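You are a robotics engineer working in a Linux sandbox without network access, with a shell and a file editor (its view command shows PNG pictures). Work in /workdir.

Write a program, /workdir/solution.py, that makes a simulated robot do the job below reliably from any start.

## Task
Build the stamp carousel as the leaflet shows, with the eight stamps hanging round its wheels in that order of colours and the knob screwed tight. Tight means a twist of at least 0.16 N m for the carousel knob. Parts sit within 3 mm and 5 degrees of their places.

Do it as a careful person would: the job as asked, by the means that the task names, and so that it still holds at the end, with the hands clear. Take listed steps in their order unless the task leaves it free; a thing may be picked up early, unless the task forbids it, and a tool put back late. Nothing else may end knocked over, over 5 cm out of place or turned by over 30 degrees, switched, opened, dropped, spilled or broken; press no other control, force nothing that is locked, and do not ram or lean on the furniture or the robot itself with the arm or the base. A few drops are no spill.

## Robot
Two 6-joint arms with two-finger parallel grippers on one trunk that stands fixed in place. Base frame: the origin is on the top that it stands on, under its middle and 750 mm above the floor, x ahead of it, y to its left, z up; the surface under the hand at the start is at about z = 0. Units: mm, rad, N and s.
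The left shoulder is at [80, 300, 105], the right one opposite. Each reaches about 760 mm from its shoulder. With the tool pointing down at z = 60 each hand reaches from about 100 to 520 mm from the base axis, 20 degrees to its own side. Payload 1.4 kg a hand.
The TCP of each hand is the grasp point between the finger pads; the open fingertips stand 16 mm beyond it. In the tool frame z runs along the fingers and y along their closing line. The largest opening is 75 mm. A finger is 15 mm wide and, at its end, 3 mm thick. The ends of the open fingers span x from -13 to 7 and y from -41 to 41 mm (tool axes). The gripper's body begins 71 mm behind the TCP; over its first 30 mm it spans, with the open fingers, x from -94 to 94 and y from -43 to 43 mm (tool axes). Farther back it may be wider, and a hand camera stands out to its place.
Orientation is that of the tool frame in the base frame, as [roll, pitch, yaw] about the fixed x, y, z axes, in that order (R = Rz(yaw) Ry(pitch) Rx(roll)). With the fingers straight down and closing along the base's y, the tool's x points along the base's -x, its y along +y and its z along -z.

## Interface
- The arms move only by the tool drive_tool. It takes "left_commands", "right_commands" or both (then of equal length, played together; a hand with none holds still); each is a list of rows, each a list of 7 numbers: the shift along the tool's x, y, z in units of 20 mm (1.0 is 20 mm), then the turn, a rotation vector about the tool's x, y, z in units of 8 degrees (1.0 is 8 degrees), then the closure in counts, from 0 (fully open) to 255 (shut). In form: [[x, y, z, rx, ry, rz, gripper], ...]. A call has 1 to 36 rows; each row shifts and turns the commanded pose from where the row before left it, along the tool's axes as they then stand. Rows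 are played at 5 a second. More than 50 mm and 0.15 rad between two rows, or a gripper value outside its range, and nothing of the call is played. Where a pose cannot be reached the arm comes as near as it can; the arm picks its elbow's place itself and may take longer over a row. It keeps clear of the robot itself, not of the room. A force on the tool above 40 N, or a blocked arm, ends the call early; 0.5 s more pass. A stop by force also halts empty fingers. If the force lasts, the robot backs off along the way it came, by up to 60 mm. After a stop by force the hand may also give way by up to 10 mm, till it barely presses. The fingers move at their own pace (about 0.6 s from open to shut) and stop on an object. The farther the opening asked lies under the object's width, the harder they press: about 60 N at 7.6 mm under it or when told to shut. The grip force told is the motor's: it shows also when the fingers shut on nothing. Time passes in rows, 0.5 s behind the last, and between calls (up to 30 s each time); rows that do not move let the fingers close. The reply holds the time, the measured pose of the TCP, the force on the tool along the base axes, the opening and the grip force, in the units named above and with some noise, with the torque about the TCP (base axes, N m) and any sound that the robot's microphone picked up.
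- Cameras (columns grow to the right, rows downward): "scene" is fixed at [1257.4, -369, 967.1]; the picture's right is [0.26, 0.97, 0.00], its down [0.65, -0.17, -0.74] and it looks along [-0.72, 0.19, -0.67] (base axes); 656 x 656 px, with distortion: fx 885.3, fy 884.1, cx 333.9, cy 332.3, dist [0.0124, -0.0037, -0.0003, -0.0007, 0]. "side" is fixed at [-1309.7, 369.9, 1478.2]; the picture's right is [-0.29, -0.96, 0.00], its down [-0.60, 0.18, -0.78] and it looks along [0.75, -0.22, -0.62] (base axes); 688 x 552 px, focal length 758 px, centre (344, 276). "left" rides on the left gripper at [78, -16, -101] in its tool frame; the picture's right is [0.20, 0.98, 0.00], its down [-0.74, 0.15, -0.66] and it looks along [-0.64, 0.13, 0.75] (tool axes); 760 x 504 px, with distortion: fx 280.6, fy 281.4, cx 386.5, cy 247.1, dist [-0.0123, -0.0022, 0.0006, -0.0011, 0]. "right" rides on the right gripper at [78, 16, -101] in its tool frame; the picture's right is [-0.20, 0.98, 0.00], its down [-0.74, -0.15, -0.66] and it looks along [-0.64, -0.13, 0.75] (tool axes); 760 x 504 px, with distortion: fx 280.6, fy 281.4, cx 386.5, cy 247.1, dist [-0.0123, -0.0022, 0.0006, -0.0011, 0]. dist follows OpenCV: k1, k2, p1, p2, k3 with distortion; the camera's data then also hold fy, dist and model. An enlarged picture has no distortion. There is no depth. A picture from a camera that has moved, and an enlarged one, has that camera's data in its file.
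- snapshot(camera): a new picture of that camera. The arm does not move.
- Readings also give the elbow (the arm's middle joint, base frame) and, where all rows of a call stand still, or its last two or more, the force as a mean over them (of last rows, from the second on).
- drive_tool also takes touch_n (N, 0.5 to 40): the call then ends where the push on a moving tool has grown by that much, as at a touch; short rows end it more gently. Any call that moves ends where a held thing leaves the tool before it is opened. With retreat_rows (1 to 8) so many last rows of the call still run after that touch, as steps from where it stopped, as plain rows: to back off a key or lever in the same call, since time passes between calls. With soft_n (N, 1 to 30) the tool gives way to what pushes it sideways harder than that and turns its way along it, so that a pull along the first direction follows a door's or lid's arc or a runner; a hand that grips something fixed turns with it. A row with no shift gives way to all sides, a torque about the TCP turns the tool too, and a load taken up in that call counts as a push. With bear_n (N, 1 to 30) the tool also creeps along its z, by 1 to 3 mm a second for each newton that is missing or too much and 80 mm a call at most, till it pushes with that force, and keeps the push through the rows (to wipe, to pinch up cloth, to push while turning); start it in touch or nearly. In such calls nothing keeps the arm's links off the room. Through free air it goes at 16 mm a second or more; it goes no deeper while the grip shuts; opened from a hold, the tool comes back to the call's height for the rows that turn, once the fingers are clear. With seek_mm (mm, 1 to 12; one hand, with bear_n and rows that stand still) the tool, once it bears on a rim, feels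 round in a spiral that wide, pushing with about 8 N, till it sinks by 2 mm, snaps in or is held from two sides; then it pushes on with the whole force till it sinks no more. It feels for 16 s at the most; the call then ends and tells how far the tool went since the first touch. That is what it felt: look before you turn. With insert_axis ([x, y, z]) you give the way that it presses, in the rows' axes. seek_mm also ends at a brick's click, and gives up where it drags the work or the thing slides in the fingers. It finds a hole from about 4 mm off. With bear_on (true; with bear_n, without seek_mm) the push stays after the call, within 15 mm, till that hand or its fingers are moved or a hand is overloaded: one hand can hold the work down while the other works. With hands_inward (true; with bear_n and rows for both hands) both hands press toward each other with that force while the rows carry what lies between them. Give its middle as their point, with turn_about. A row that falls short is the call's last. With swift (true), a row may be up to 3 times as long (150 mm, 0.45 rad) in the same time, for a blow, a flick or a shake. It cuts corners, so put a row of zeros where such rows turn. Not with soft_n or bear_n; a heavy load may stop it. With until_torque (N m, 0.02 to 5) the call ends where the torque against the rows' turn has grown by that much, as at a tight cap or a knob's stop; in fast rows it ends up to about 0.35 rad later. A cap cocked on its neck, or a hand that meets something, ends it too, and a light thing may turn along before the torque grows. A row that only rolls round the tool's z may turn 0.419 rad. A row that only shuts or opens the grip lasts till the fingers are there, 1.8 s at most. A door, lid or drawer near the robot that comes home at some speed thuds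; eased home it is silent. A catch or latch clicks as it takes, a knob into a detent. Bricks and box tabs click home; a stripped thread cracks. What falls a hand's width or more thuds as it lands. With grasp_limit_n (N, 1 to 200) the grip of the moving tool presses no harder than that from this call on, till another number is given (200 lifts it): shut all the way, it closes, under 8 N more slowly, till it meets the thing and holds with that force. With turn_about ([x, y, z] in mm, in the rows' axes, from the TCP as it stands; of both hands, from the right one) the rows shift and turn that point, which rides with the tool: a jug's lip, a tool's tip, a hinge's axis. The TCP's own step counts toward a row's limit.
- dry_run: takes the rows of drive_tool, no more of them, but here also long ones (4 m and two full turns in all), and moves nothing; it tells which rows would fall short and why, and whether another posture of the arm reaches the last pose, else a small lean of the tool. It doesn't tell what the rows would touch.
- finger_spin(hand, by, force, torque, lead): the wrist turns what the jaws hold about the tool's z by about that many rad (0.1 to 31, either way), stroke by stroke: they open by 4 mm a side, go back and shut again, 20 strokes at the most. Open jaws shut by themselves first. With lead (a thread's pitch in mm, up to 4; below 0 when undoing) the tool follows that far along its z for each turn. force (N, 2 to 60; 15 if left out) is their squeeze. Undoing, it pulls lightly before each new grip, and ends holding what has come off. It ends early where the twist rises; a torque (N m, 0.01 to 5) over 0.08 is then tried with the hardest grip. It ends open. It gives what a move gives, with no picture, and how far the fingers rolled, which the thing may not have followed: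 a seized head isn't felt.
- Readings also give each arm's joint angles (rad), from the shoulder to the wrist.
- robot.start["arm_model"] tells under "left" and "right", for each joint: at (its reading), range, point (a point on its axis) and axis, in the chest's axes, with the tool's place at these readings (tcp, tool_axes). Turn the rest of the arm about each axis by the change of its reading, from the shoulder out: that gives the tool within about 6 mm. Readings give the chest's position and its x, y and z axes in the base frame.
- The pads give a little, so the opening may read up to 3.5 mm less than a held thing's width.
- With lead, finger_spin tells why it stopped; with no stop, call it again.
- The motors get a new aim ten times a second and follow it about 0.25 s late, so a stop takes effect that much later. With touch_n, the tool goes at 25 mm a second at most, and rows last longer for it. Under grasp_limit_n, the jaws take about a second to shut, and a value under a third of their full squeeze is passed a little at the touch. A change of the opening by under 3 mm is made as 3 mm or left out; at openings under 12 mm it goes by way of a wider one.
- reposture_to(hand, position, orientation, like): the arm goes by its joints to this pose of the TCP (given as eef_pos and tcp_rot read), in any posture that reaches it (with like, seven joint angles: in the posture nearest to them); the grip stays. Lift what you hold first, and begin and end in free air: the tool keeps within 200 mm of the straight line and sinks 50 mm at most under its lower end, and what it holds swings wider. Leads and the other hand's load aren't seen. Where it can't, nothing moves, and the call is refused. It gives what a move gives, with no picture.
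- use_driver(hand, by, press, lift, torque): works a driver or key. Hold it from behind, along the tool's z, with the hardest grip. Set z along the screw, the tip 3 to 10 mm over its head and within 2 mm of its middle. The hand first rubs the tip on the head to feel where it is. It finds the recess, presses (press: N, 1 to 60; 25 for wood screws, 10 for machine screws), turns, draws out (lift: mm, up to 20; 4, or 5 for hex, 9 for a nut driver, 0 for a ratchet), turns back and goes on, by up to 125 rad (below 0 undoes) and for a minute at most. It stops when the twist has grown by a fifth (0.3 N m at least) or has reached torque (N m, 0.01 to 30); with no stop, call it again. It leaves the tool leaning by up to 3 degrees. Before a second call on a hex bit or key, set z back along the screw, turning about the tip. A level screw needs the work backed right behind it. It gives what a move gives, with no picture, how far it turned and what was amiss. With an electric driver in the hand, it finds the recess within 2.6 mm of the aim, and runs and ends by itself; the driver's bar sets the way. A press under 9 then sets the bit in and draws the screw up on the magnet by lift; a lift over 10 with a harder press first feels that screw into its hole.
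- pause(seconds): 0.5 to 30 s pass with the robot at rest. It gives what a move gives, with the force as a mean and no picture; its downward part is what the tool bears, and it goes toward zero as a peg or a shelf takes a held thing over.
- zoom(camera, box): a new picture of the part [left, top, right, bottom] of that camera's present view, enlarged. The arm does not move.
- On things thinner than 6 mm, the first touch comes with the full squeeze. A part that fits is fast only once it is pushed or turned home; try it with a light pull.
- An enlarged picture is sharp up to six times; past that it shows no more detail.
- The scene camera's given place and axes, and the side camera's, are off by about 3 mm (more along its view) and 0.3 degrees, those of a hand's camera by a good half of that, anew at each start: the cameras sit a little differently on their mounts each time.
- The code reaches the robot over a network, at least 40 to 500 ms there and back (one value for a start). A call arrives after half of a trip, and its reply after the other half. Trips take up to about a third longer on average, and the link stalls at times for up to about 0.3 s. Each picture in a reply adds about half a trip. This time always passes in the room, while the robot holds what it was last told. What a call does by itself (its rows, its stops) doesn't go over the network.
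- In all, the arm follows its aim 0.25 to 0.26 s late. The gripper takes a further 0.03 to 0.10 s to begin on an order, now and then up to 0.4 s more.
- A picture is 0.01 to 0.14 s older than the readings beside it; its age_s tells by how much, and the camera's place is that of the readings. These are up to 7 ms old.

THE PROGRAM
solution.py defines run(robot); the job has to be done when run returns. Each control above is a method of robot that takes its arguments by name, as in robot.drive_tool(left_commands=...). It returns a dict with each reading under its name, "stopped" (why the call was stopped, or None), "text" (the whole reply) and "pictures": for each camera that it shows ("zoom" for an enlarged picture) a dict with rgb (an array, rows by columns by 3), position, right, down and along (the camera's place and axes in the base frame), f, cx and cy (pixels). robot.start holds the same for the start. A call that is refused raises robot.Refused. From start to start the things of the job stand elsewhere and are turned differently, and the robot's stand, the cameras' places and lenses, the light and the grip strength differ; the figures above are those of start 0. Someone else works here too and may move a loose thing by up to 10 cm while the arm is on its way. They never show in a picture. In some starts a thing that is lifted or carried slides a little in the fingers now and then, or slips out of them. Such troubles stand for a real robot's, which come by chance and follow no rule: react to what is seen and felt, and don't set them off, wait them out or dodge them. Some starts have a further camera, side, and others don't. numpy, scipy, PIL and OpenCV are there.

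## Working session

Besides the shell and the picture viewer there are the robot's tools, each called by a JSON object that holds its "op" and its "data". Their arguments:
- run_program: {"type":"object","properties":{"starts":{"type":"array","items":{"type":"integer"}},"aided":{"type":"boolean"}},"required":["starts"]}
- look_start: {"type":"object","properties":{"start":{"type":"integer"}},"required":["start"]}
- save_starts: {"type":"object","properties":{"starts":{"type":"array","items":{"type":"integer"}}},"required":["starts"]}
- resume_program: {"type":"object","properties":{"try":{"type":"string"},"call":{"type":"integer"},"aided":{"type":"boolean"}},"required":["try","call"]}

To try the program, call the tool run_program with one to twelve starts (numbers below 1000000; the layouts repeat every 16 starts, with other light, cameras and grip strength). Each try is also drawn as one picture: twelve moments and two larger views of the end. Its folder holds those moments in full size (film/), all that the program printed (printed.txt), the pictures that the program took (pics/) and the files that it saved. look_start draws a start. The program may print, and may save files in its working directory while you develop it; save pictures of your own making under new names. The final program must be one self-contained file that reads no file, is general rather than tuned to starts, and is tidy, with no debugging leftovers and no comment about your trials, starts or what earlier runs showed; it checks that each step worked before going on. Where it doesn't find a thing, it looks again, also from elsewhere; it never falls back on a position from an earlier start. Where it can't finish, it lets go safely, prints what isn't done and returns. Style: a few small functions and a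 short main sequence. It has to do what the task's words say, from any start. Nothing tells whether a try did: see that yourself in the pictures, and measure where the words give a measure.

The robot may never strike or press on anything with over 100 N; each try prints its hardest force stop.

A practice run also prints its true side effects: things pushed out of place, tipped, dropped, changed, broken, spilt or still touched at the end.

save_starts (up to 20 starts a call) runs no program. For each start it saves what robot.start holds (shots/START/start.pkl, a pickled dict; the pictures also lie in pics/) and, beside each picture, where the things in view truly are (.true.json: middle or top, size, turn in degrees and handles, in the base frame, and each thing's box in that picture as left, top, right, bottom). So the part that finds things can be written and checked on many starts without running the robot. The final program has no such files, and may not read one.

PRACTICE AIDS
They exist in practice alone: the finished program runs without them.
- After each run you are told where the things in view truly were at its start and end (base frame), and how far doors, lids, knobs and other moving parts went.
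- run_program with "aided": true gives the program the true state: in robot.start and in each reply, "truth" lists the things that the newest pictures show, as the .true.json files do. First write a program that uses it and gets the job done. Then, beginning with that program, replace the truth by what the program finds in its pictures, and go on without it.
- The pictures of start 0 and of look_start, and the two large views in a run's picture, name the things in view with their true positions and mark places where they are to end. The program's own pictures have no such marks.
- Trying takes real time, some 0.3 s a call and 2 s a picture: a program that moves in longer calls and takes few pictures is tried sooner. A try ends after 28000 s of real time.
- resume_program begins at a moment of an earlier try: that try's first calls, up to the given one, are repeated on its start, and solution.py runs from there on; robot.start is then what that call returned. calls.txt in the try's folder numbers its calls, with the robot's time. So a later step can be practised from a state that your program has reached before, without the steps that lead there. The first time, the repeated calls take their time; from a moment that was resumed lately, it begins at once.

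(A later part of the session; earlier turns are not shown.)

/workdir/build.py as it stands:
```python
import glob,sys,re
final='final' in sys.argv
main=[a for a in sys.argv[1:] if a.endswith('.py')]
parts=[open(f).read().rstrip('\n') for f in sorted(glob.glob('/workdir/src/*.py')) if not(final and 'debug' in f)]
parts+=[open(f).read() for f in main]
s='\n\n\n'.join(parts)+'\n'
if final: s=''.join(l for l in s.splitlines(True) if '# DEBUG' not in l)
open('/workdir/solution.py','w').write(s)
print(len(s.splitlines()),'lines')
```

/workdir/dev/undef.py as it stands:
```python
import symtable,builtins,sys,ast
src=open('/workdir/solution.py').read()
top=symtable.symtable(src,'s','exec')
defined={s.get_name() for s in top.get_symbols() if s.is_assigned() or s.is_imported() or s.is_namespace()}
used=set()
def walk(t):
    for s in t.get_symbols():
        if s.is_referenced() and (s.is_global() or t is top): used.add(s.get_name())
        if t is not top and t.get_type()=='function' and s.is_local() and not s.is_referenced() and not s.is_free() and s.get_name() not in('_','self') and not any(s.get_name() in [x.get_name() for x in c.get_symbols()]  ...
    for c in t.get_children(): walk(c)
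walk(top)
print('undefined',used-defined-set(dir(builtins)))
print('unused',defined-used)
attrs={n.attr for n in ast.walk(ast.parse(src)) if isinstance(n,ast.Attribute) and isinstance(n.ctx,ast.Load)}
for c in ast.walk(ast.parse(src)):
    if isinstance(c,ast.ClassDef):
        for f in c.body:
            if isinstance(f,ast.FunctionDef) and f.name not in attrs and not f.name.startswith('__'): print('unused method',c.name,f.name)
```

```bash
cd /workdir && for s in 6010 7022; do echo == $s; grep -E "TROUBLE|stopped|^plan|gripped|=== state" runs/063_start$s/debug.txt | cut -c1-220 | head -120; done | head -230
```

```text
== 6010
=== state 01 call 63 time 112.3 108.5 real 193
plan tube 13.84 left (45, 18) 40.0 280.0 False
gripped left 17.2 18 23.4 off [-1.68  0.63 -1.22]
=== state 02 call 115 time 200.0 180.3 real 293
plan large wheel 14.33 left (17, 24) 30.0 30.0 False
gripped left 23.0 24 24.4 off [-0.59 -0.18 -1.84]
stopped left [-0.66 -2.68 -7.43  9.77 -0.34 -0.59] ['time: 222.0', "left joints allow a turn about the tool's z of: [2.443, -1.745]", 'stopped in row 3 (left hand): the held thing left the tool; the commanded pose is now
TROUBLE the left arm was stopped: stopped in row 3 (left hand): the held thing left the tool; the commanded pose is now the measured one 133
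=== state trouble0 call 133 time 222.0 180.3 real 319
stopped left [ 0.02  0.45 -0.32  0.25 -0.6  -0.36] ['time: 225.5', "left joints allow a turn about the tool's z of: [1.222, -1.222]"]
TROUBLE the left arm was stopped: the part slipped out of its fingers 134
=== state trouble1 call 134 time 225.5 180.3 real 321
plan large wheel 13.71 left (17, 24) 30.0 60.0 False
gripped left 23.4 24 24.8 off [ 0.45 -0.04  0.29]
=== state 03 call 234 time 379.2 300.6 real 533
plan red 17.36 left (59, 24) 50.0 300.0 False
gripped left 22.6 24 24.0 off [-0.27  1.05  1.33]
=== state 04 call 288 time 459.8 300.6 real 867
plan green 16.67 right (59, 24) 50.0 30.0 False
gripped right 23.0 24 23.9 off [-1.05 -0.29 -0.79]
=== state 05 call 341 time 459.8 516.9 real 940
plan yellow 18.91 left (59, 24) 20.0 20.0 False
gripped left 22.6 24 24.9 off [0.88 0.9  0.4 ]
=== state 06 call 390 time 573.0 516.9 real 1005
plan black 19.57 left (59, 24) 30.0 20.0 False
gripped left 22.6 24 24.2 off [-0.44 -0.03 -2.02]
=== state 07 call 440 time 623.8 516.9 real 1061
plan blue 49.83 left (9, 30) -120.0 -179.82 False
plan blue 63.16 left (9, 30) -120.0 -187.82 False
plan blue 67.35 left (9, 30) -115.0 -163.82 False
plan blue 76.84 left (9, 30) -130.0 -171.82 True
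gripped left 28.9 30 24.4 off [-0.68  0.11  0.27]
gripped right 22.6 24 24.5 off [0.2  0.06 0.07]
=== state 08 call 519 time 701.4 734.3 real 1189
plan tube 14.67 left (45, 18) 35.0 40.0 False
gripped left 16.8 18 23.7 off [-0.35 -0.34 -1.07]
=== state 09 call 568 time 782.4 734.3 real 1241
plan small wheel -27.3 left (17, 24) 30.0 310.0 False
gripped left 21.8 24 24.8 off [ 0.25 -0.14 -0.08]
=== state 10 call 611 time 831.8 734.3 real 1311
plan white 16.4 right (59, 24) 50.0 30.0 False
gripped right 22.6 24 24.2 off [ 0.2  -0.12  0.51]
=== state 11 call 664 time 831.8 898.7 real 1405
plan orange 17.16 left (59, 24) 30.0 40.0 False
gripped left 22.6 24 24.1 off [ 0.16 -0.24 -1.26]
=== state 12 call 725 time 955.0 898.7 real 1473
plan purple 17.99 left (59, 24) 50.0 310.0 False
gripped left 23.0 24 23.9 off [-0.71  1.28 -0.24]
=== state 13 call 778 time 1009.9 898.7 real 1544
plan knob 22.18 left (16, 28) 40.0 310.0 False
gripped left 25.7 28 23.7 off [ 3.49 -0.29 -1.41]
=== state 14 call 833 time 1064.5 898.7 real 1635
== 7022
=== state 01 call 67 time 90.9 136.8 real 241
plan tube 14.9 right (45, 18) 35.0 100.0 False
gripped right 16.4 18 24.0 off [-0.81  0.63 -0.46]
=== state 02 call 108 time 90.9 220.2 real 334
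plan large wheel 12.88 right (17, 24) 35.0 70.0 False
gripped right 23.2 24 24.6 off [ 2.79 -0.33 -0.32]
=== state 03 call 156 time 267.4 299.9 real 438
plan yellow 16.65 left (59, 24) 50.0 300.0 False
gripped left 22.8 24 24.6 off [-0.61 -0.04 -0.28]
=== state 04 call 205 time 390.4 299.9 real 869
plan blue 16.51 left (59, 24) 50.0 290.0 False
gripped left 23.0 24 25.1 off [-0.93 -0.21 -0.7 ]
=== state 05 call 251 time 463.6 299.9 real 961
plan green 18.97 right (59, 24) 50.0 20.0 False
gripped right 22.8 24 23.5 off [ 3.04  0.89 -0.35]
=== state 06 call 298 time 463.6 536.6 real 1039
plan red 18.49 right (59, 24) 50.0 30.0 False
gripped right 22.6 24 24.8 off [ 2.59  0.49 -0.58]
=== state 07 call 347 time 463.6 606.0 real 1111
plan black 32.84 left (28, 9) 105.0 0.87 False
gripped left 7.8 9 39.6 off [-0.95  1.49 -0.43]
gripped right 22.8 24 25.1 off [-0.6  -0.43 -0.98]
=== state 08 call 431 time 697.6 737.7 real 1246
plan tube 20.99 right (45, 18) 55.0 0.0 False
gripped right 17.2 18 24.6 off [ 1.48  1.09 -0.68]
=== state 09 call 474 time 697.6 797.8 real 1311
plan small wheel -26.83 right (17, 24) 40.0 320.0 False
TROUBLE a part is not where it was 477
=== state trouble0 call 477 time 697.6 804.4 real 1320
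plan small wheel -26.63 right (17, 24) 35.0 320.0 False
gripped right 23.2 24 25.2 off [ 2.33 -0.01 -0.47]
=== state 10 call 572 time 864.2 986.1 real 1502
plan purple 16.78 right (59, 24) 30.0 0.0 False
gripped right 22.8 24 23.6 off [ 0.79  0.09 -0.9 ]
=== state 11 call 623 time 864.2 1080.4 real 1630
plan white 17.4 right (59, 24) 40.0 10.0 False
gripped right 22.6 24 24.5 off [-1.54  0.24 -0.43]
=== state 12 call 669 time 864.2 1146.7 real 1705
plan orange 36.38 right (9, 30) -95.0 -187.96 False
gripped right 28.8 30 24.8 off [ 0.12 -0.45 -0.81]
gripped left 22.6 24 24.5 off [ 2.87 -0.05  0.82]
=== state 13 call 752 time 1270.8 1231.3 real 1850
plan knob 21.55 right (16, 28) 40.0 0.0 False
gripped right 26.2 28 24.3 off [ 1.33 -0.23 -0.31]
=== state 14 call 802 time 1270.8 1338.3 real 1936
```

```bash
cd /workdir && python3 build.py final && wc solution.py && python3 dev/undef.py | tail -2 && sed -n 1,520p solution.py
```

```text
2091 lines
 2091 12385 97921 solution.py
undefined set()
unused {'run'}
"""Builds the stamp carousel with two arms, guided by their hand cameras.

Lengths are in mm, angles in rad; a pose is a 4 x 4 matrix in the base frame.
"""
from collections import Counter
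from contextlib import contextmanager, suppress
from copy import copy
from dataclasses import dataclass, replace
from functools import cache
from itertools import compress, cycle, groupby, product

import cv2
import numpy as np
from numpy.linalg import inv, norm
from scipy.linalg import block_diag
from scipy.ndimage import gaussian_filter1d, maximum_filter
from scipy.optimize import least_squares, linear_sum_assignment
from scipy.spatial import ConvexHull
from scipy.spatial.distance import cdist

DEG = np.pi / 180
X, Y, Z = np.eye(3)


class Trouble(Exception):
    """A step did not work; it may be tried again."""


# ---------------------------------------------------------------- geometry

def rot(vector):
    return cv2.Rodrigues(np.asarray(vector, float))[0]


def rotvec(matrix):
    return cv2.Rodrigues(np.ascontiguousarray(matrix))[0].ravel()


def euler(R):
    """Roll, pitch and yaw."""
    return [float(a) for a in (np.arctan2(R[2, 1], R[2, 2]), -np.arcsin(R[2, 0]), np.arctan2(R[1, 0], R[0, 0]))]


def unit(v):
    return v / norm(v, axis=-1, keepdims=True)


def frame(R=np.eye(3), p=(0, 0, 0)):
    T = np.eye(4)
    T[:3, :3], T[:3, 3] = R, p
    return T


def apply(T, points):
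    return np.asarray(points) @ T[:3, :3].T + T[:3, 3]


def shifted(T, by):
    return frame(T[:3, :3], T[:3, 3] + by)


def twist(x, centre):
    """The motion that turns by x[3:] about centre and shifts by x[:3]."""
    R = rot(x[3:])
    return frame(R, centre + x[:3] - R @ centre)


def spun(T, angle):
    """The pose turned about its own z."""
    return T @ frame(rot(angle * Z))


def backed(T, way):
    """The pose drawn back along its own z."""
    return shifted(T, -way * T[:3, 2])


def between(A, B, t):
    R = rot(t * rotvec(B[:3, :3] @ A[:3, :3].T)) @ A[:3, :3]
    return frame(R, A[:3, 3] + t * (B[:3, 3] - A[:3, 3]))


def likeness(A, B):
    """From 1 for equal poses to 0 for those that are 40 mm or 25 degrees apart."""
    return max(0, 1 - norm((A - B)[:3, 3]) / 40 - norm((A - B)[:3, :3]) / 0.6)


def bearing(v):
    return np.arctan2(v[1], v[0])


def level(angle):
    return np.array([np.cos(angle), np.sin(angle), 0])


def tool(p, heading, tilt):
    """Tool pose with a level closing line and the fingers tilted from straight down toward heading."""
    return frame(rot(heading * Z) @ rot((np.pi - tilt) * Y), p)


# ---------------------------------------------------------------- the robot's body

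SIDES = {"left": 1, "right": -1}
LOW = np.array([-2.58, -1.536, 0.26, -1.536, -1.536, -2.059])
HIGH = np.array([2.58, 2.059, 3.054, 1.536, 1.536, 2.059])
UPPER_ARM, FOREARM, WRIST_LINK = 264, np.array([245, 0, 60]), 74
WRIST_TO_TCP = np.array([44, 0, 166.3])
FLANGE = rot(np.pi / 2 * Y)


def shoulder_axis(side):
    return np.array([60.0, 300 * side, 105])


def forward(side, q):
    """Tool pose and the places of shoulder, elbow, both wrist joints and the wrist motor."""
    yaw = rot(q[0] * Z)
    pitches = [yaw @ rot(a * Y) for a in np.cumsum(q[1:4]) - [0, np.pi / 2, np.pi / 2]]
    shoulder = shoulder_axis(side) + 20 * yaw[:, 0]
    elbow = shoulder + UPPER_ARM * pitches[0][:, 2]
    wrist = elbow + pitches[1] @ FOREARM
    knuckle = wrist + WRIST_LINK * pitches[2][:, 0]
    R = pitches[2] @ rot(-q[4] * Z) @ rot(q[5] * X) @ FLANGE
    return frame(R, knuckle + R @ WRIST_TO_TCP), [shoulder, elbow, wrist, knuckle, knuckle + 68 * pitches[2][:, 2]]


def inverse(side, T):
    """The joint angles, limits aside, that bring the tool to a pose; the arm is stretched out if it is too short."""
    knuckle = T[:3, 3] - T[:3, :3] @ WRIST_TO_TCP - shoulder_axis(side)
    yaw = bearing(knuckle)
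    M = rot(-yaw * Z) @ T[:3, :3] @ FLANGE.T
    pitch = (np.arctan2(-M[2, 0], M[0, 0]) + 2) % (2 * np.pi) - 2
    out = norm(knuckle[:2]) - 20 - WRIST_LINK * np.cos(pitch)
    up = knuckle[2] + WRIST_LINK * np.sin(pitch)
    fore = norm(FOREARM)
    cosine = (out ** 2 + up ** 2 - UPPER_ARM ** 2 - fore ** 2) / (2 * UPPER_ARM * fore)
    cosine = np.clip(cosine, -1, 1)
    bend = np.arccos(cosine)
    shoulder = np.arctan2(out, up) - np.arctan2(fore * np.sin(bend), UPPER_ARM + fore * cosine)
    elbow = bend + np.arctan2(FOREARM[2], FOREARM[0])
    return np.array([yaw, shoulder, elbow, pitch - shoulder - elbow + np.pi / 2,
                     -np.arcsin(np.clip(M[1, 0], -1, 1)), np.arctan2(-M[1, 2], M[1, 1])])


def finger_balls():
    """One finger as balls [x, y, z, radius] in the tool frame, y counted from its pad."""
    rows = [(14, 3.5, -7), (8, 4, -12), (1, 4.5, -19), (-7, 5.5, -26), (-15, 7, -33),
            (-24, 12, -41), (-36, 17, -60), (-50, 23, -94), (-69, 23, -94)]
    return np.array([[x, t / 2, z, t / 2] for z, t, far in rows
                     for x in np.linspace(7 - t / 2, far + t / 2, int((7 - far - t) / max(5, t)) + 2)])


FINGER = finger_balls()
PALM = np.array([[x, y, -79, 15] for x in (-8, -26, -44, -62, -79) for y in (-28, -10, 10, 28)]
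                + [[-44, 0, z, 32] for z in (-110, -140, -170)] + [[-82, 0, -104, 22]])


def hand_balls(side, gap):
    finger = FINGER + [0, gap / 2, 0, 0]
    camera = [[x, -side * (x + 44) / 8, -112, 8] for x in range(-5, 70, 12)] + [[85, -17.5 * side, -109, 18]]
    return np.vstack([finger, finger * [1, -1, 1, 1], PALM, camera])


def link_balls(joints):
    shoulder, elbow, wrist, knuckle, motor = joints
    t = np.linspace(0, 1, 7)[:, None]
    centres = np.vstack([shoulder + t[4:] * (elbow - shoulder), elbow + t[1:] * (wrist - elbow), knuckle, motor])
    return np.c_[centres, [40, 40, 50, 50, 45, 42, 40, 38, 40, 40, 48]]


def placed(T, balls):
    return np.c_[apply(T, balls[:, :3]), balls[:, 3]]


def cylinder(T, radius, bottom, top):
    """A cylinder along the z of pose T, as [centre, axis, radius, half length]."""
    return [*apply(T, [0, 0, (bottom + top) / 2]), *T[:3, 2], radius, (top - bottom) / 2]


STANDS = np.array([cylinder(frame(), 47, 0, 55), cylinder(frame(), 38, 55, 115),
                   cylinder(frame(p=(-10, 0, 0)), 32, 115, 900)]
                  + [cylinder(frame(p=(60, y, 0)), *size)
                     for y in (300, -300) for size in ((40, 0, 50), (52, 50, 140))])


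def gaps_to(balls, cylinders):
    """Distance from each ball to each cylinder, negative where they overlap."""
    offset = balls[:, None, :3] - cylinders[:, :3]
    along = (offset * cylinders[:, 3:6]).sum(2)
    radial = np.sqrt(np.maximum((offset ** 2).sum(2) - along ** 2, 0)) - cylinders[:, 6]
    axial = abs(along) - cylinders[:, 7]
    inside = np.minimum(np.maximum(radial, axial), 0)
    return np.hypot(np.maximum(radial, 0), np.maximum(axial, 0)) + inside - balls[:, 3:]


def gap_between(balls, others):
    return (cdist(balls[:, :3], others[:, :3]) - balls[:, 3:] - others[:, 3]).min()


# ---------------------------------------------------------------- the parts

@dataclass(frozen=True)
class Hold:
    """Where the fingers can take a part."""
    height: float
    width: float
    on_pads: tuple = (0, 0, 8)      # where the part's axis then lies in the tool frame
    spare: float = 16               # how much wider the fingers open for it
    squeeze: float = 25             # N


class Shape:
    """A solid of revolution about z, given by its profile [radius, height] from the bottom up."""

    def __init__(self, name, profile, solids, holds=(), rings=(), rests=(), slots=0):
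        self.name, self.profile = name, np.array(profile, float)
        self.solids = solids        # cylinders (radius, bottom, top) that enclose it
        self.holds = holds          # the first is for fitting it, the others for handing it over
        self.rings = rings          # further circles that show: bores and changes of colour
        self.radius, self.height = self.profile.max(0)
        self.rests = [(0, self.height / 2), *rests]     # (tilt, height of its middle) at rest
        self.slots = slots
        self.sketches = {}

    def hides(self, points, eye):
        """Which points the shape hides from the eye, both in its own frame."""
        far = norm(points, axis=1).max(initial=0) + self.radius
        samples = points[:, None] + unit(eye - points)[:, None] * np.geomspace(0.5, far, 40)[:, None]
        heights = self.profile[:, 1] + 1e-4 * np.arange(len(self.profile))
        walls = [np.interp(samples[..., 2] + d, heights, self.profile[:, 0], left=0, right=0) for d in (-0.05, 0.05)]
        return (norm(samples[..., :2], axis=2) + 0.06 < np.minimum(*walls)).any(1)

    def contour(self, eye, step, with_slots=True):
        """Points and tangents of the edges seen from the eye."""
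        corners = np.vstack([[0, 0], self.profile, [0, self.height]])
        walls, azimuth, distance = np.diff(corners, axis=0), bearing(eye), norm(eye[:2])
        with_slots = with_slots and self.slots
        edges = [self.slotted_rim(step)] if with_slots else []
        for i, (r, h) in enumerate([*self.profile, *self.rings]):
            a = np.linspace(0, 2 * np.pi, int(np.clip(2 * np.pi * r / step, 8, 120)), endpoint=False)
            if i < len(self.profile):
                facing = [dh * (distance * np.cos(a) - r) > dr * (eye[2] - h) for dr, dh in walls[i:i + 2]]
                a = a[facing[0] != facing[1]]
            if with_slots and r == self.radius:
                a = a[(abs(np.sin((a + azimuth) * self.slots / 2)) * 2 * r / self.slots > 11) & (h == 0)]
            c, s = np.cos(a + azimuth), np.sin(a + azimuth)
            edges.append((np.c_[r * c, r * s, h + 0 * a], np.c_[-s, c, 0 * a]))
        for (r, h), (dr, dh) in zip(corners, walls):
            cosine = (r + dr / dh * (eye[2] - h)) / (distance + 1e-6) if dh > 0 else 2
            if abs(cosine) < 1:
                n = int(np.clip(np.hypot(dr, dh) / step, 1, 60))
                for out in (level(azimuth + np.arccos(cosine)), level(azimuth - np.arccos(cosine))):
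                    wall = out * dr + dh * Z
                    along = (np.arange(n)[:, None] + 0.5) / n
                    edges.append((out * r + h * Z + along * wall, np.tile(unit(wall), (n, 1))))
        points, tangents = (np.vstack(e) for e in zip(*edges))
        seen = ~self.hides(points, eye)
        return points[seen], tangents[seen]

    def slotted_rim(self, step):
        R = self.radius
        half = np.r_[R - 18 + 6.5 * np.exp(1j * np.linspace(np.pi, 0.93, 8)), R - 8 + 5.2j,
                     R * np.exp(1j * np.linspace(np.arcsin(10.25 / R), np.pi / self.slots, 14))]
        length = np.r_[0, np.cumsum(abs(np.diff(half)) * np.where(np.arange(len(half) - 1) < 9, 1.8, 1))]
        u = np.arange(0.5, length[-1], max(step, 1.5))
        p = np.interp(u, length, half)
        t = np.interp(u + 0.01, length, half) - p
        turns = np.exp(2j * np.pi * np.arange(self.slots) / self.slots)[:, None]
        p, t = ((np.r_[w, w.conj()] * turns).ravel() for w in (p, t / abs(t)))
        return np.c_[p.real, p.imag, np.full(len(p), DISC)], np.c_[t.real, t.imag, np.zeros(len(t))]

    def sketch(self, eye):
        """A coarse contour about the shape's middle, kept for each angle of view."""
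        polar = round(np.arccos(eye[2] / norm(eye)) / 0.07)
        if polar not in self.sketches:
            middle = self.height / 2 * Z
            points, tangents = self.contour(middle + rot(0.07 * polar * Y) @ (350 * Z), 3 + self.radius / 12, False)
            self.sketches[polar] = points - middle, tangents
        turn = rot(bearing(eye) * Z).T
        return [v @ turn for v in self.sketches[polar]]


def wheel_shape(name, radius, slots):
    return Shape(name, [(radius, 0), (radius, DISC), (12, DISC), (12, 22)], [(radius, 0, DISC), (12, DISC, 22)],
                 [Hold(17, 24)], rings=[(12, DISC), (4.3, 22)], slots=slots)


DISC = 4
ROD_TOP = 182
FOOT = Shape("foot", [(60, 0), (60, 10), (4, 16), (4, 171), (2.8, 172), (2.8, 180.5), (2, ROD_TOP)],
             [(60, 0, 16), (4, 16, ROD_TOP)], rings=[(4, 16)])
TUBE = Shape("tube", [(9, 0), (9, 55)], [(9, 0, 55)], [Hold(45, 18), Hold(10, 18, (0, 0, 11))],
             rings=[(4.3, 0), (4.3, 55)], rests=[(90 * DEG, 9)])
LARGE_WHEEL, SMALL_WHEEL = wheel_shape("large wheel", 70, 5), wheel_shape("small wheel", 56, 3)
STAMP = Shape("stamp",
              [(13, 0), (13, 2.2), (15, 2.2), (15, 15.2), (4.5, 19.3), (4.5, 44.7), (12, 51.7), (12, 64), (6.9, 69)],
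              [(15, 0, 17), (4.5, 17, 48), (12, 48, 69)],
              [Hold(59, 24), Hold(9, 30), Hold(28, 9, (0, 0, 11))],
              rings=[(4.5, 44.7)], rests=[(93.5 * DEG, 13.8)])
KNOB = Shape("knob", [(7.8, 0), (7.8, 8.2), (14, 8.2), (14, 20.3), (8.5, 24)], [(7.8, 0, 8.2), (14, 8.2, 24)],
             [Hold(16, 28), Hold(2.5, 15.6, (3, 0, 12), spare=8)], rests=[(180 * DEG, 12), (90 * DEG, 14)])
COLOURS = {"black": (0.39, 0.4, 0.36), "blue": (0.49, 0.81, 1.41), "green": (0.49, 1.4, 0.73),
           "orange": (1.89, 0.97, 0.31), "purple": (0.98, 0.68, 1.32), "red": (1.77, 0.52, 0.41),
           "white": (1.9, 1.83, 1.69), "yellow": (1.79, 1.46, 0.25)}    # red, green and blue, against the neck's wood


@dataclass(eq=False)
class Part:
    shape: Shape
    pose: np.ndarray
    name: str = ""
    colour: np.ndarray = None
    score: float = 0

    def at(self, height):
        return self.pose[:3, 3] + height * self.pose[:3, 2]

    def middle(self):
        return self.at(self.shape.height / 2)

    def upright(self):
        return self.pose[2, 2] > 0.7

    def lying(self):
        return abs(self.pose[2, 2]) <= 0.7

    def leaning(self):
        """Whether it stands askew, propped on something."""
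        return 0.7 < abs(self.pose[2, 2]) < np.cos(2 * DEG)

    def floor(self):
        """The height of what it rests on."""
        return self.middle()[2] - min(self.shape.rests, key=lambda rest: abs(np.cos(rest[0]) - self.pose[2, 2]))[1]

    def site(self):
        return np.r_[self.middle()[:2], self.floor()]

    def cylinders(self):
        return [cylinder(self.pose, *solid) for solid in self.shape.solids]

    def balls(self):
        """Balls that roughly fill it."""
        rows = []
        for radius, bottom, top in self.shape.solids:
            if radius > 20:
                rows += [[*(radius - 5) * level(a)[:2], top / 2, 5] for a in np.arange(24) * np.pi / 12]
            else:
                rows += [[0, 0, h, radius] for h in np.linspace(bottom + radius / 2, top - radius / 2, 4)]
        return placed(self.pose, np.array(rows))

    def hides(self, points, eye):
        """Which points lie behind its cylinders."""
        local = apply(inv(self.pose), points)
        ray = apply(inv(self.pose), eye) - local
        nearest = -(local[:, :2] * ray[:, :2]).sum(1) / (ray[:, :2] ** 2).sum(1)
        behind = np.zeros(len(points), bool)
        for radius, *ends in self.shape.solids:
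            enter, leave = np.sort([(h - local[:, 2]) / (ray[:, 2] + 1e-9) for h in ends], axis=0).clip(0.004, 1)
            t = nearest.clip(enter, leave)[:, None]
            behind |= (leave > enter) & (norm((local + t * ray)[:, :2], axis=1) < radius)
        return behind

    def spine(self):
        return self.at(np.linspace(0, self.shape.height, 7)[:, None])

    def moved(self, motion):
        return Part(self.shape, motion @ self.pose, self.name, self.colour, self.score)

    def turned(self, angle):
        return Part(self.shape, spun(self.pose, angle), self.name, self.colour, self.score)

    def flipped(self):
        return self.moved(twist(np.r_[0, 0, 0, np.pi * (Z if self.lying() else X)], self.middle()))

    def box(self, margin):
        """The corners of a box round it."""
        r = self.shape.radius + margin
        return apply(self.pose, list(product((-r, r), (-r, r), (-margin, self.shape.height + margin))))


# ---------------------------------------------------------------- pictures

BLUR = 0.5          # by about so many pixels blur makes a dark part look thinner
TRUST = 0.3         # neighbouring edge points err alike, so each counts for less than one
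LEVELS = np.sqrt(np.arange(256, dtype=np.float32) + 6) * 16     # a scale of brightness on which the grain is even


def camera_pose(picture):
    return frame(rot(rotvec(np.array([picture["right"], picture["down"], picture["along"]]).T)), picture["position"])


class View:
    """A picture with its camera. It is masked where the hand shows, and the other arm if that is nearer than depth."""

    def __init__(self, picture, pose, own_balls, other_balls, depth):
        self.rgb, self.pose = picture["rgb"], pose
        self.f, self.centre = picture["f"], np.array([picture["cx"], picture["cy"]])
        self.size = np.array(self.rgb.shape[1::-1])
        self.fields, self.tones = {}, []
        balls = np.vstack([own_balls, other_balls[self.depth(other_balls[:, :3]) < depth]])
        self.mask = ~self.silhouette([[*ball[:3], *unit(ball[:3] - self.eye()), ball[3], 0] for ball in balls], 0.7)

    def silhouette(self, cylinders, margin=0):
        image = np.zeros(self.rgb.shape[:2], np.uint8)
        circle = np.array([level(a) for a in np.arange(12) * np.pi / 6])
        for *values, radius, half in cylinders:
            centre, axis = np.reshape(values, (2, 3))
            across = unit(np.cross(axis, self.pose[:3, 1] + 0.01))
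            rim = centre + (radius + margin) * circle @ [across, np.cross(axis, across), axis]
            ends = np.vstack([rim - (half + margin) * axis, rim + (half + margin) * axis])
            if self.depth(ends).min() > 15:
                cv2.fillConvexPoly(image, cv2.convexHull(self.px(ends).astype(np.int32)), 1)
        return image > 0

    def cover(self, cylinders):
        """Leaves what these cylinders hide out of all further searches."""
        self.mask, self.fields = self.mask & ~self.silhouette(cylinders, 1), {}

    def tone(self, shape):
        """For each pixel, from 0 to 255: whether it is wooden (for a stamp) or black (for the other parts)."""
        if not self.tones:
            smooth = cv2.blur(self.rgb, (3, 3)).astype(np.float32) + 4
            red, green, blue = np.moveaxis(smooth, 2, 0)
            grey = smooth.max(2)
            small = cv2.resize(grey, None, fx=1 / 12, fy=1 / 12, interpolation=cv2.INTER_AREA)
            around = cv2.resize(cv2.blur(cv2.dilate(small, np.ones((15, 15))), (5, 5)), tuple(self.size))
            wooden = 5 * np.minimum(red - blue, 4 * (red - green)) / red - 0.4
            black = 2.8 - 4 * (2 * grey - smooth.min(2)) / around
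            self.tones = [np.uint8(255 * tone.clip(0, 1)) for tone in (black, wooden)]
        return self.tones[shape is STAMP]

    def tone_at(self, shape, points):
        x, y = np.moveaxis(self.px(points).clip(0, self.size - 1).astype(int), -1, 0)
        return self.tone(shape)[y, x] / 255

    def eye(self):
        return self.pose[:3, 3]

    def depth(self, points):
        return (points - self.eye()) @ self.pose[:3, 2]

    def px(self, points):
        local = (np.asarray(points, float) - self.eye()) @ self.pose[:3, :3]
        return self.f * local[..., :2] / np.maximum(local[..., 2:], 1) + self.centre

    def sees(self, points):
        u = self.px(points)
        inside = ((u > 3) & (u < self.size - 4)).all(-1)
        u = np.where(inside[..., None], u, 0).astype(int)
        return inside & self.mask[u[..., 1], u[..., 0]]

    def normals(self, points, tangents):
        t = unit(self.px(points + 0.01 * tangents) - self.px(points) + 1e-12)
        return np.c_[t[:, 1], -t[:, 0]]

    def field(self, blur):
        """The edges as pairs of bytes: vectors of a strength up to 100, at twice their normal's angle."""
        if blur not in self.fields:
            xx = yy = xy = 0
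            for channel in cv2.split(self.rgb):
                smooth = cv2.GaussianBlur(cv2.LUT(channel, LEVELS), (0, 0), 1.0)
                gx, gy = cv2.Sobel(smooth, -1, 1, 0) / 8, cv2.Sobel(smooth, -1, 0, 1) / 8
                xx, yy, xy = xx + gx * gx, yy + gy * gy, xy + gx * gy
            z = np.dstack([xx - yy, 2 * xy]) * (self.mask / (xx + yy + 20))[..., None]
            z = cv2.GaussianBlur(z, (0, 0), blur) * max(1, blur / 1.5)
            z[[0, -1]] = z[:, [0, -1]] = 0
            self.fields[blur] = np.rint(100 * z).clip(-127, 127).astype(np.int8).view(np.int16).ravel()
        return self.fields[blur]

    def scores(self, points, tangents, shifts, blur):
        """How well a contour fits the edges, for each of many small shifts (of all its points, or of each)."""
        n = self.normals(points, tangents)
        K = (np.array([[self.f, 0, self.centre[0] + 0.5], [0, self.f, self.centre[1] + 0.5], [0, 0, 1]])
             @ self.pose[:3, :3].T).astype(np.float32)
        here, there = (points - self.eye()).astype(np.float32) @ K.T, shifts.astype(np.float32) @ K.T
        x, y, depth = (here[:, i] + there[..., i] for i in range(3))
        x, y = (np.clip(u / np.maximum(depth, 1), 0, size - 1).astype(np.int32) for u, size in zip((x, y), self.size))
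        wanted = np.c_[n[:, 0] ** 2 - n[:, 1] ** 2, 2 * n[:, 0] * n[:, 1]].astype(np.float32).ravel()
        return self.field(blur).take(y * int(self.size[0]) + x).view(np.int8) @ wanted / (100 * len(n))

    def outline(self, part, others, step_px):
        """The part's edges that neither itself, the others nor the robot hide."""
        eye = apply(inv(part.pose), self.eye())
        points, tangents = part.shape.contour(eye, step_px * norm(eye) / self.f)
        points, tangents = apply(part.pose, points), tangents @ part.pose[:3, :3].T
        seen = self.sees(points)
        for other in others:
            if other is not part and seen.any():
                seen[seen] = ~other.hides(points[seen], self.eye())
        return points[seen], tangents[seen]

    def edges(self, pixels, normals, reach):
        """For each pixel, the way along its normal to the likeliest edge, and that edge's weight."""
        way = np.arange(-reach - 3, reach + 3.01, 0.5)
        image, rows = cv2.LUT(self.rgb, LEVELS), []
        for aside in (-1.5, 0, 1.5):
            u = (pixels + aside * normals[:, ::-1] * [-1, 1])[:, None] + normals[:, None] * way[:, None]
            rows.append(cv2.remap(image, np.float32(u), None, cv2.INTER_LINEAR, borderMode=cv2.BORDER_REPLICATE))
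        slope = 2 * norm(gaussian_filter1d(sum(rows) / 3, 1.6, axis=1, order=1), axis=2)
        askew = norm(gaussian_filter1d(rows[2] - rows[0], 1.6, axis=1), axis=2)[:, 6:-6] / 2
        a, b, c, way = slope[:, 5:-7], slope[:, 6:-6], slope[:, 7:-5], way[6:-6]
        merit = np.sqrt(b) * np.exp(-0.7 * (way / reach) ** 2) * ((b >= a) & (b >= c) & (b > 1.5) & (b > askew))
        best = np.arange(len(pixels)), merit.argmax(1)
        a, b, c = a[best], b[best], c[best]
        peak = way[best[1]] + 0.25 * (a - c) / np.minimum(a - 2 * b + c, -1e-6)
        return peak, (merit[best] > 0) * b ** 2 / (b ** 2 + 16)

    def colour(self, point, radius):
        x, y = self.px(point).clip(0, self.size - 1).astype(int)
        r = max(1, int(radius * self.f / max(self.depth(point), 30)))
        return np.median(self.rgb[max(y - r, 0):y + r + 1, max(x - r, 0):x + r + 1].reshape(-1, 3), axis=0)


def spread(sigma, axes=np.eye(3)):
    """Three shifts and three turns along the axes, as the columns of a matrix: how far a pose may be off."""
    return np.kron(np.eye(2), axes) * np.maximum(sigma, 1e-6)


@dataclass(eq=False)
class Freedom:
```

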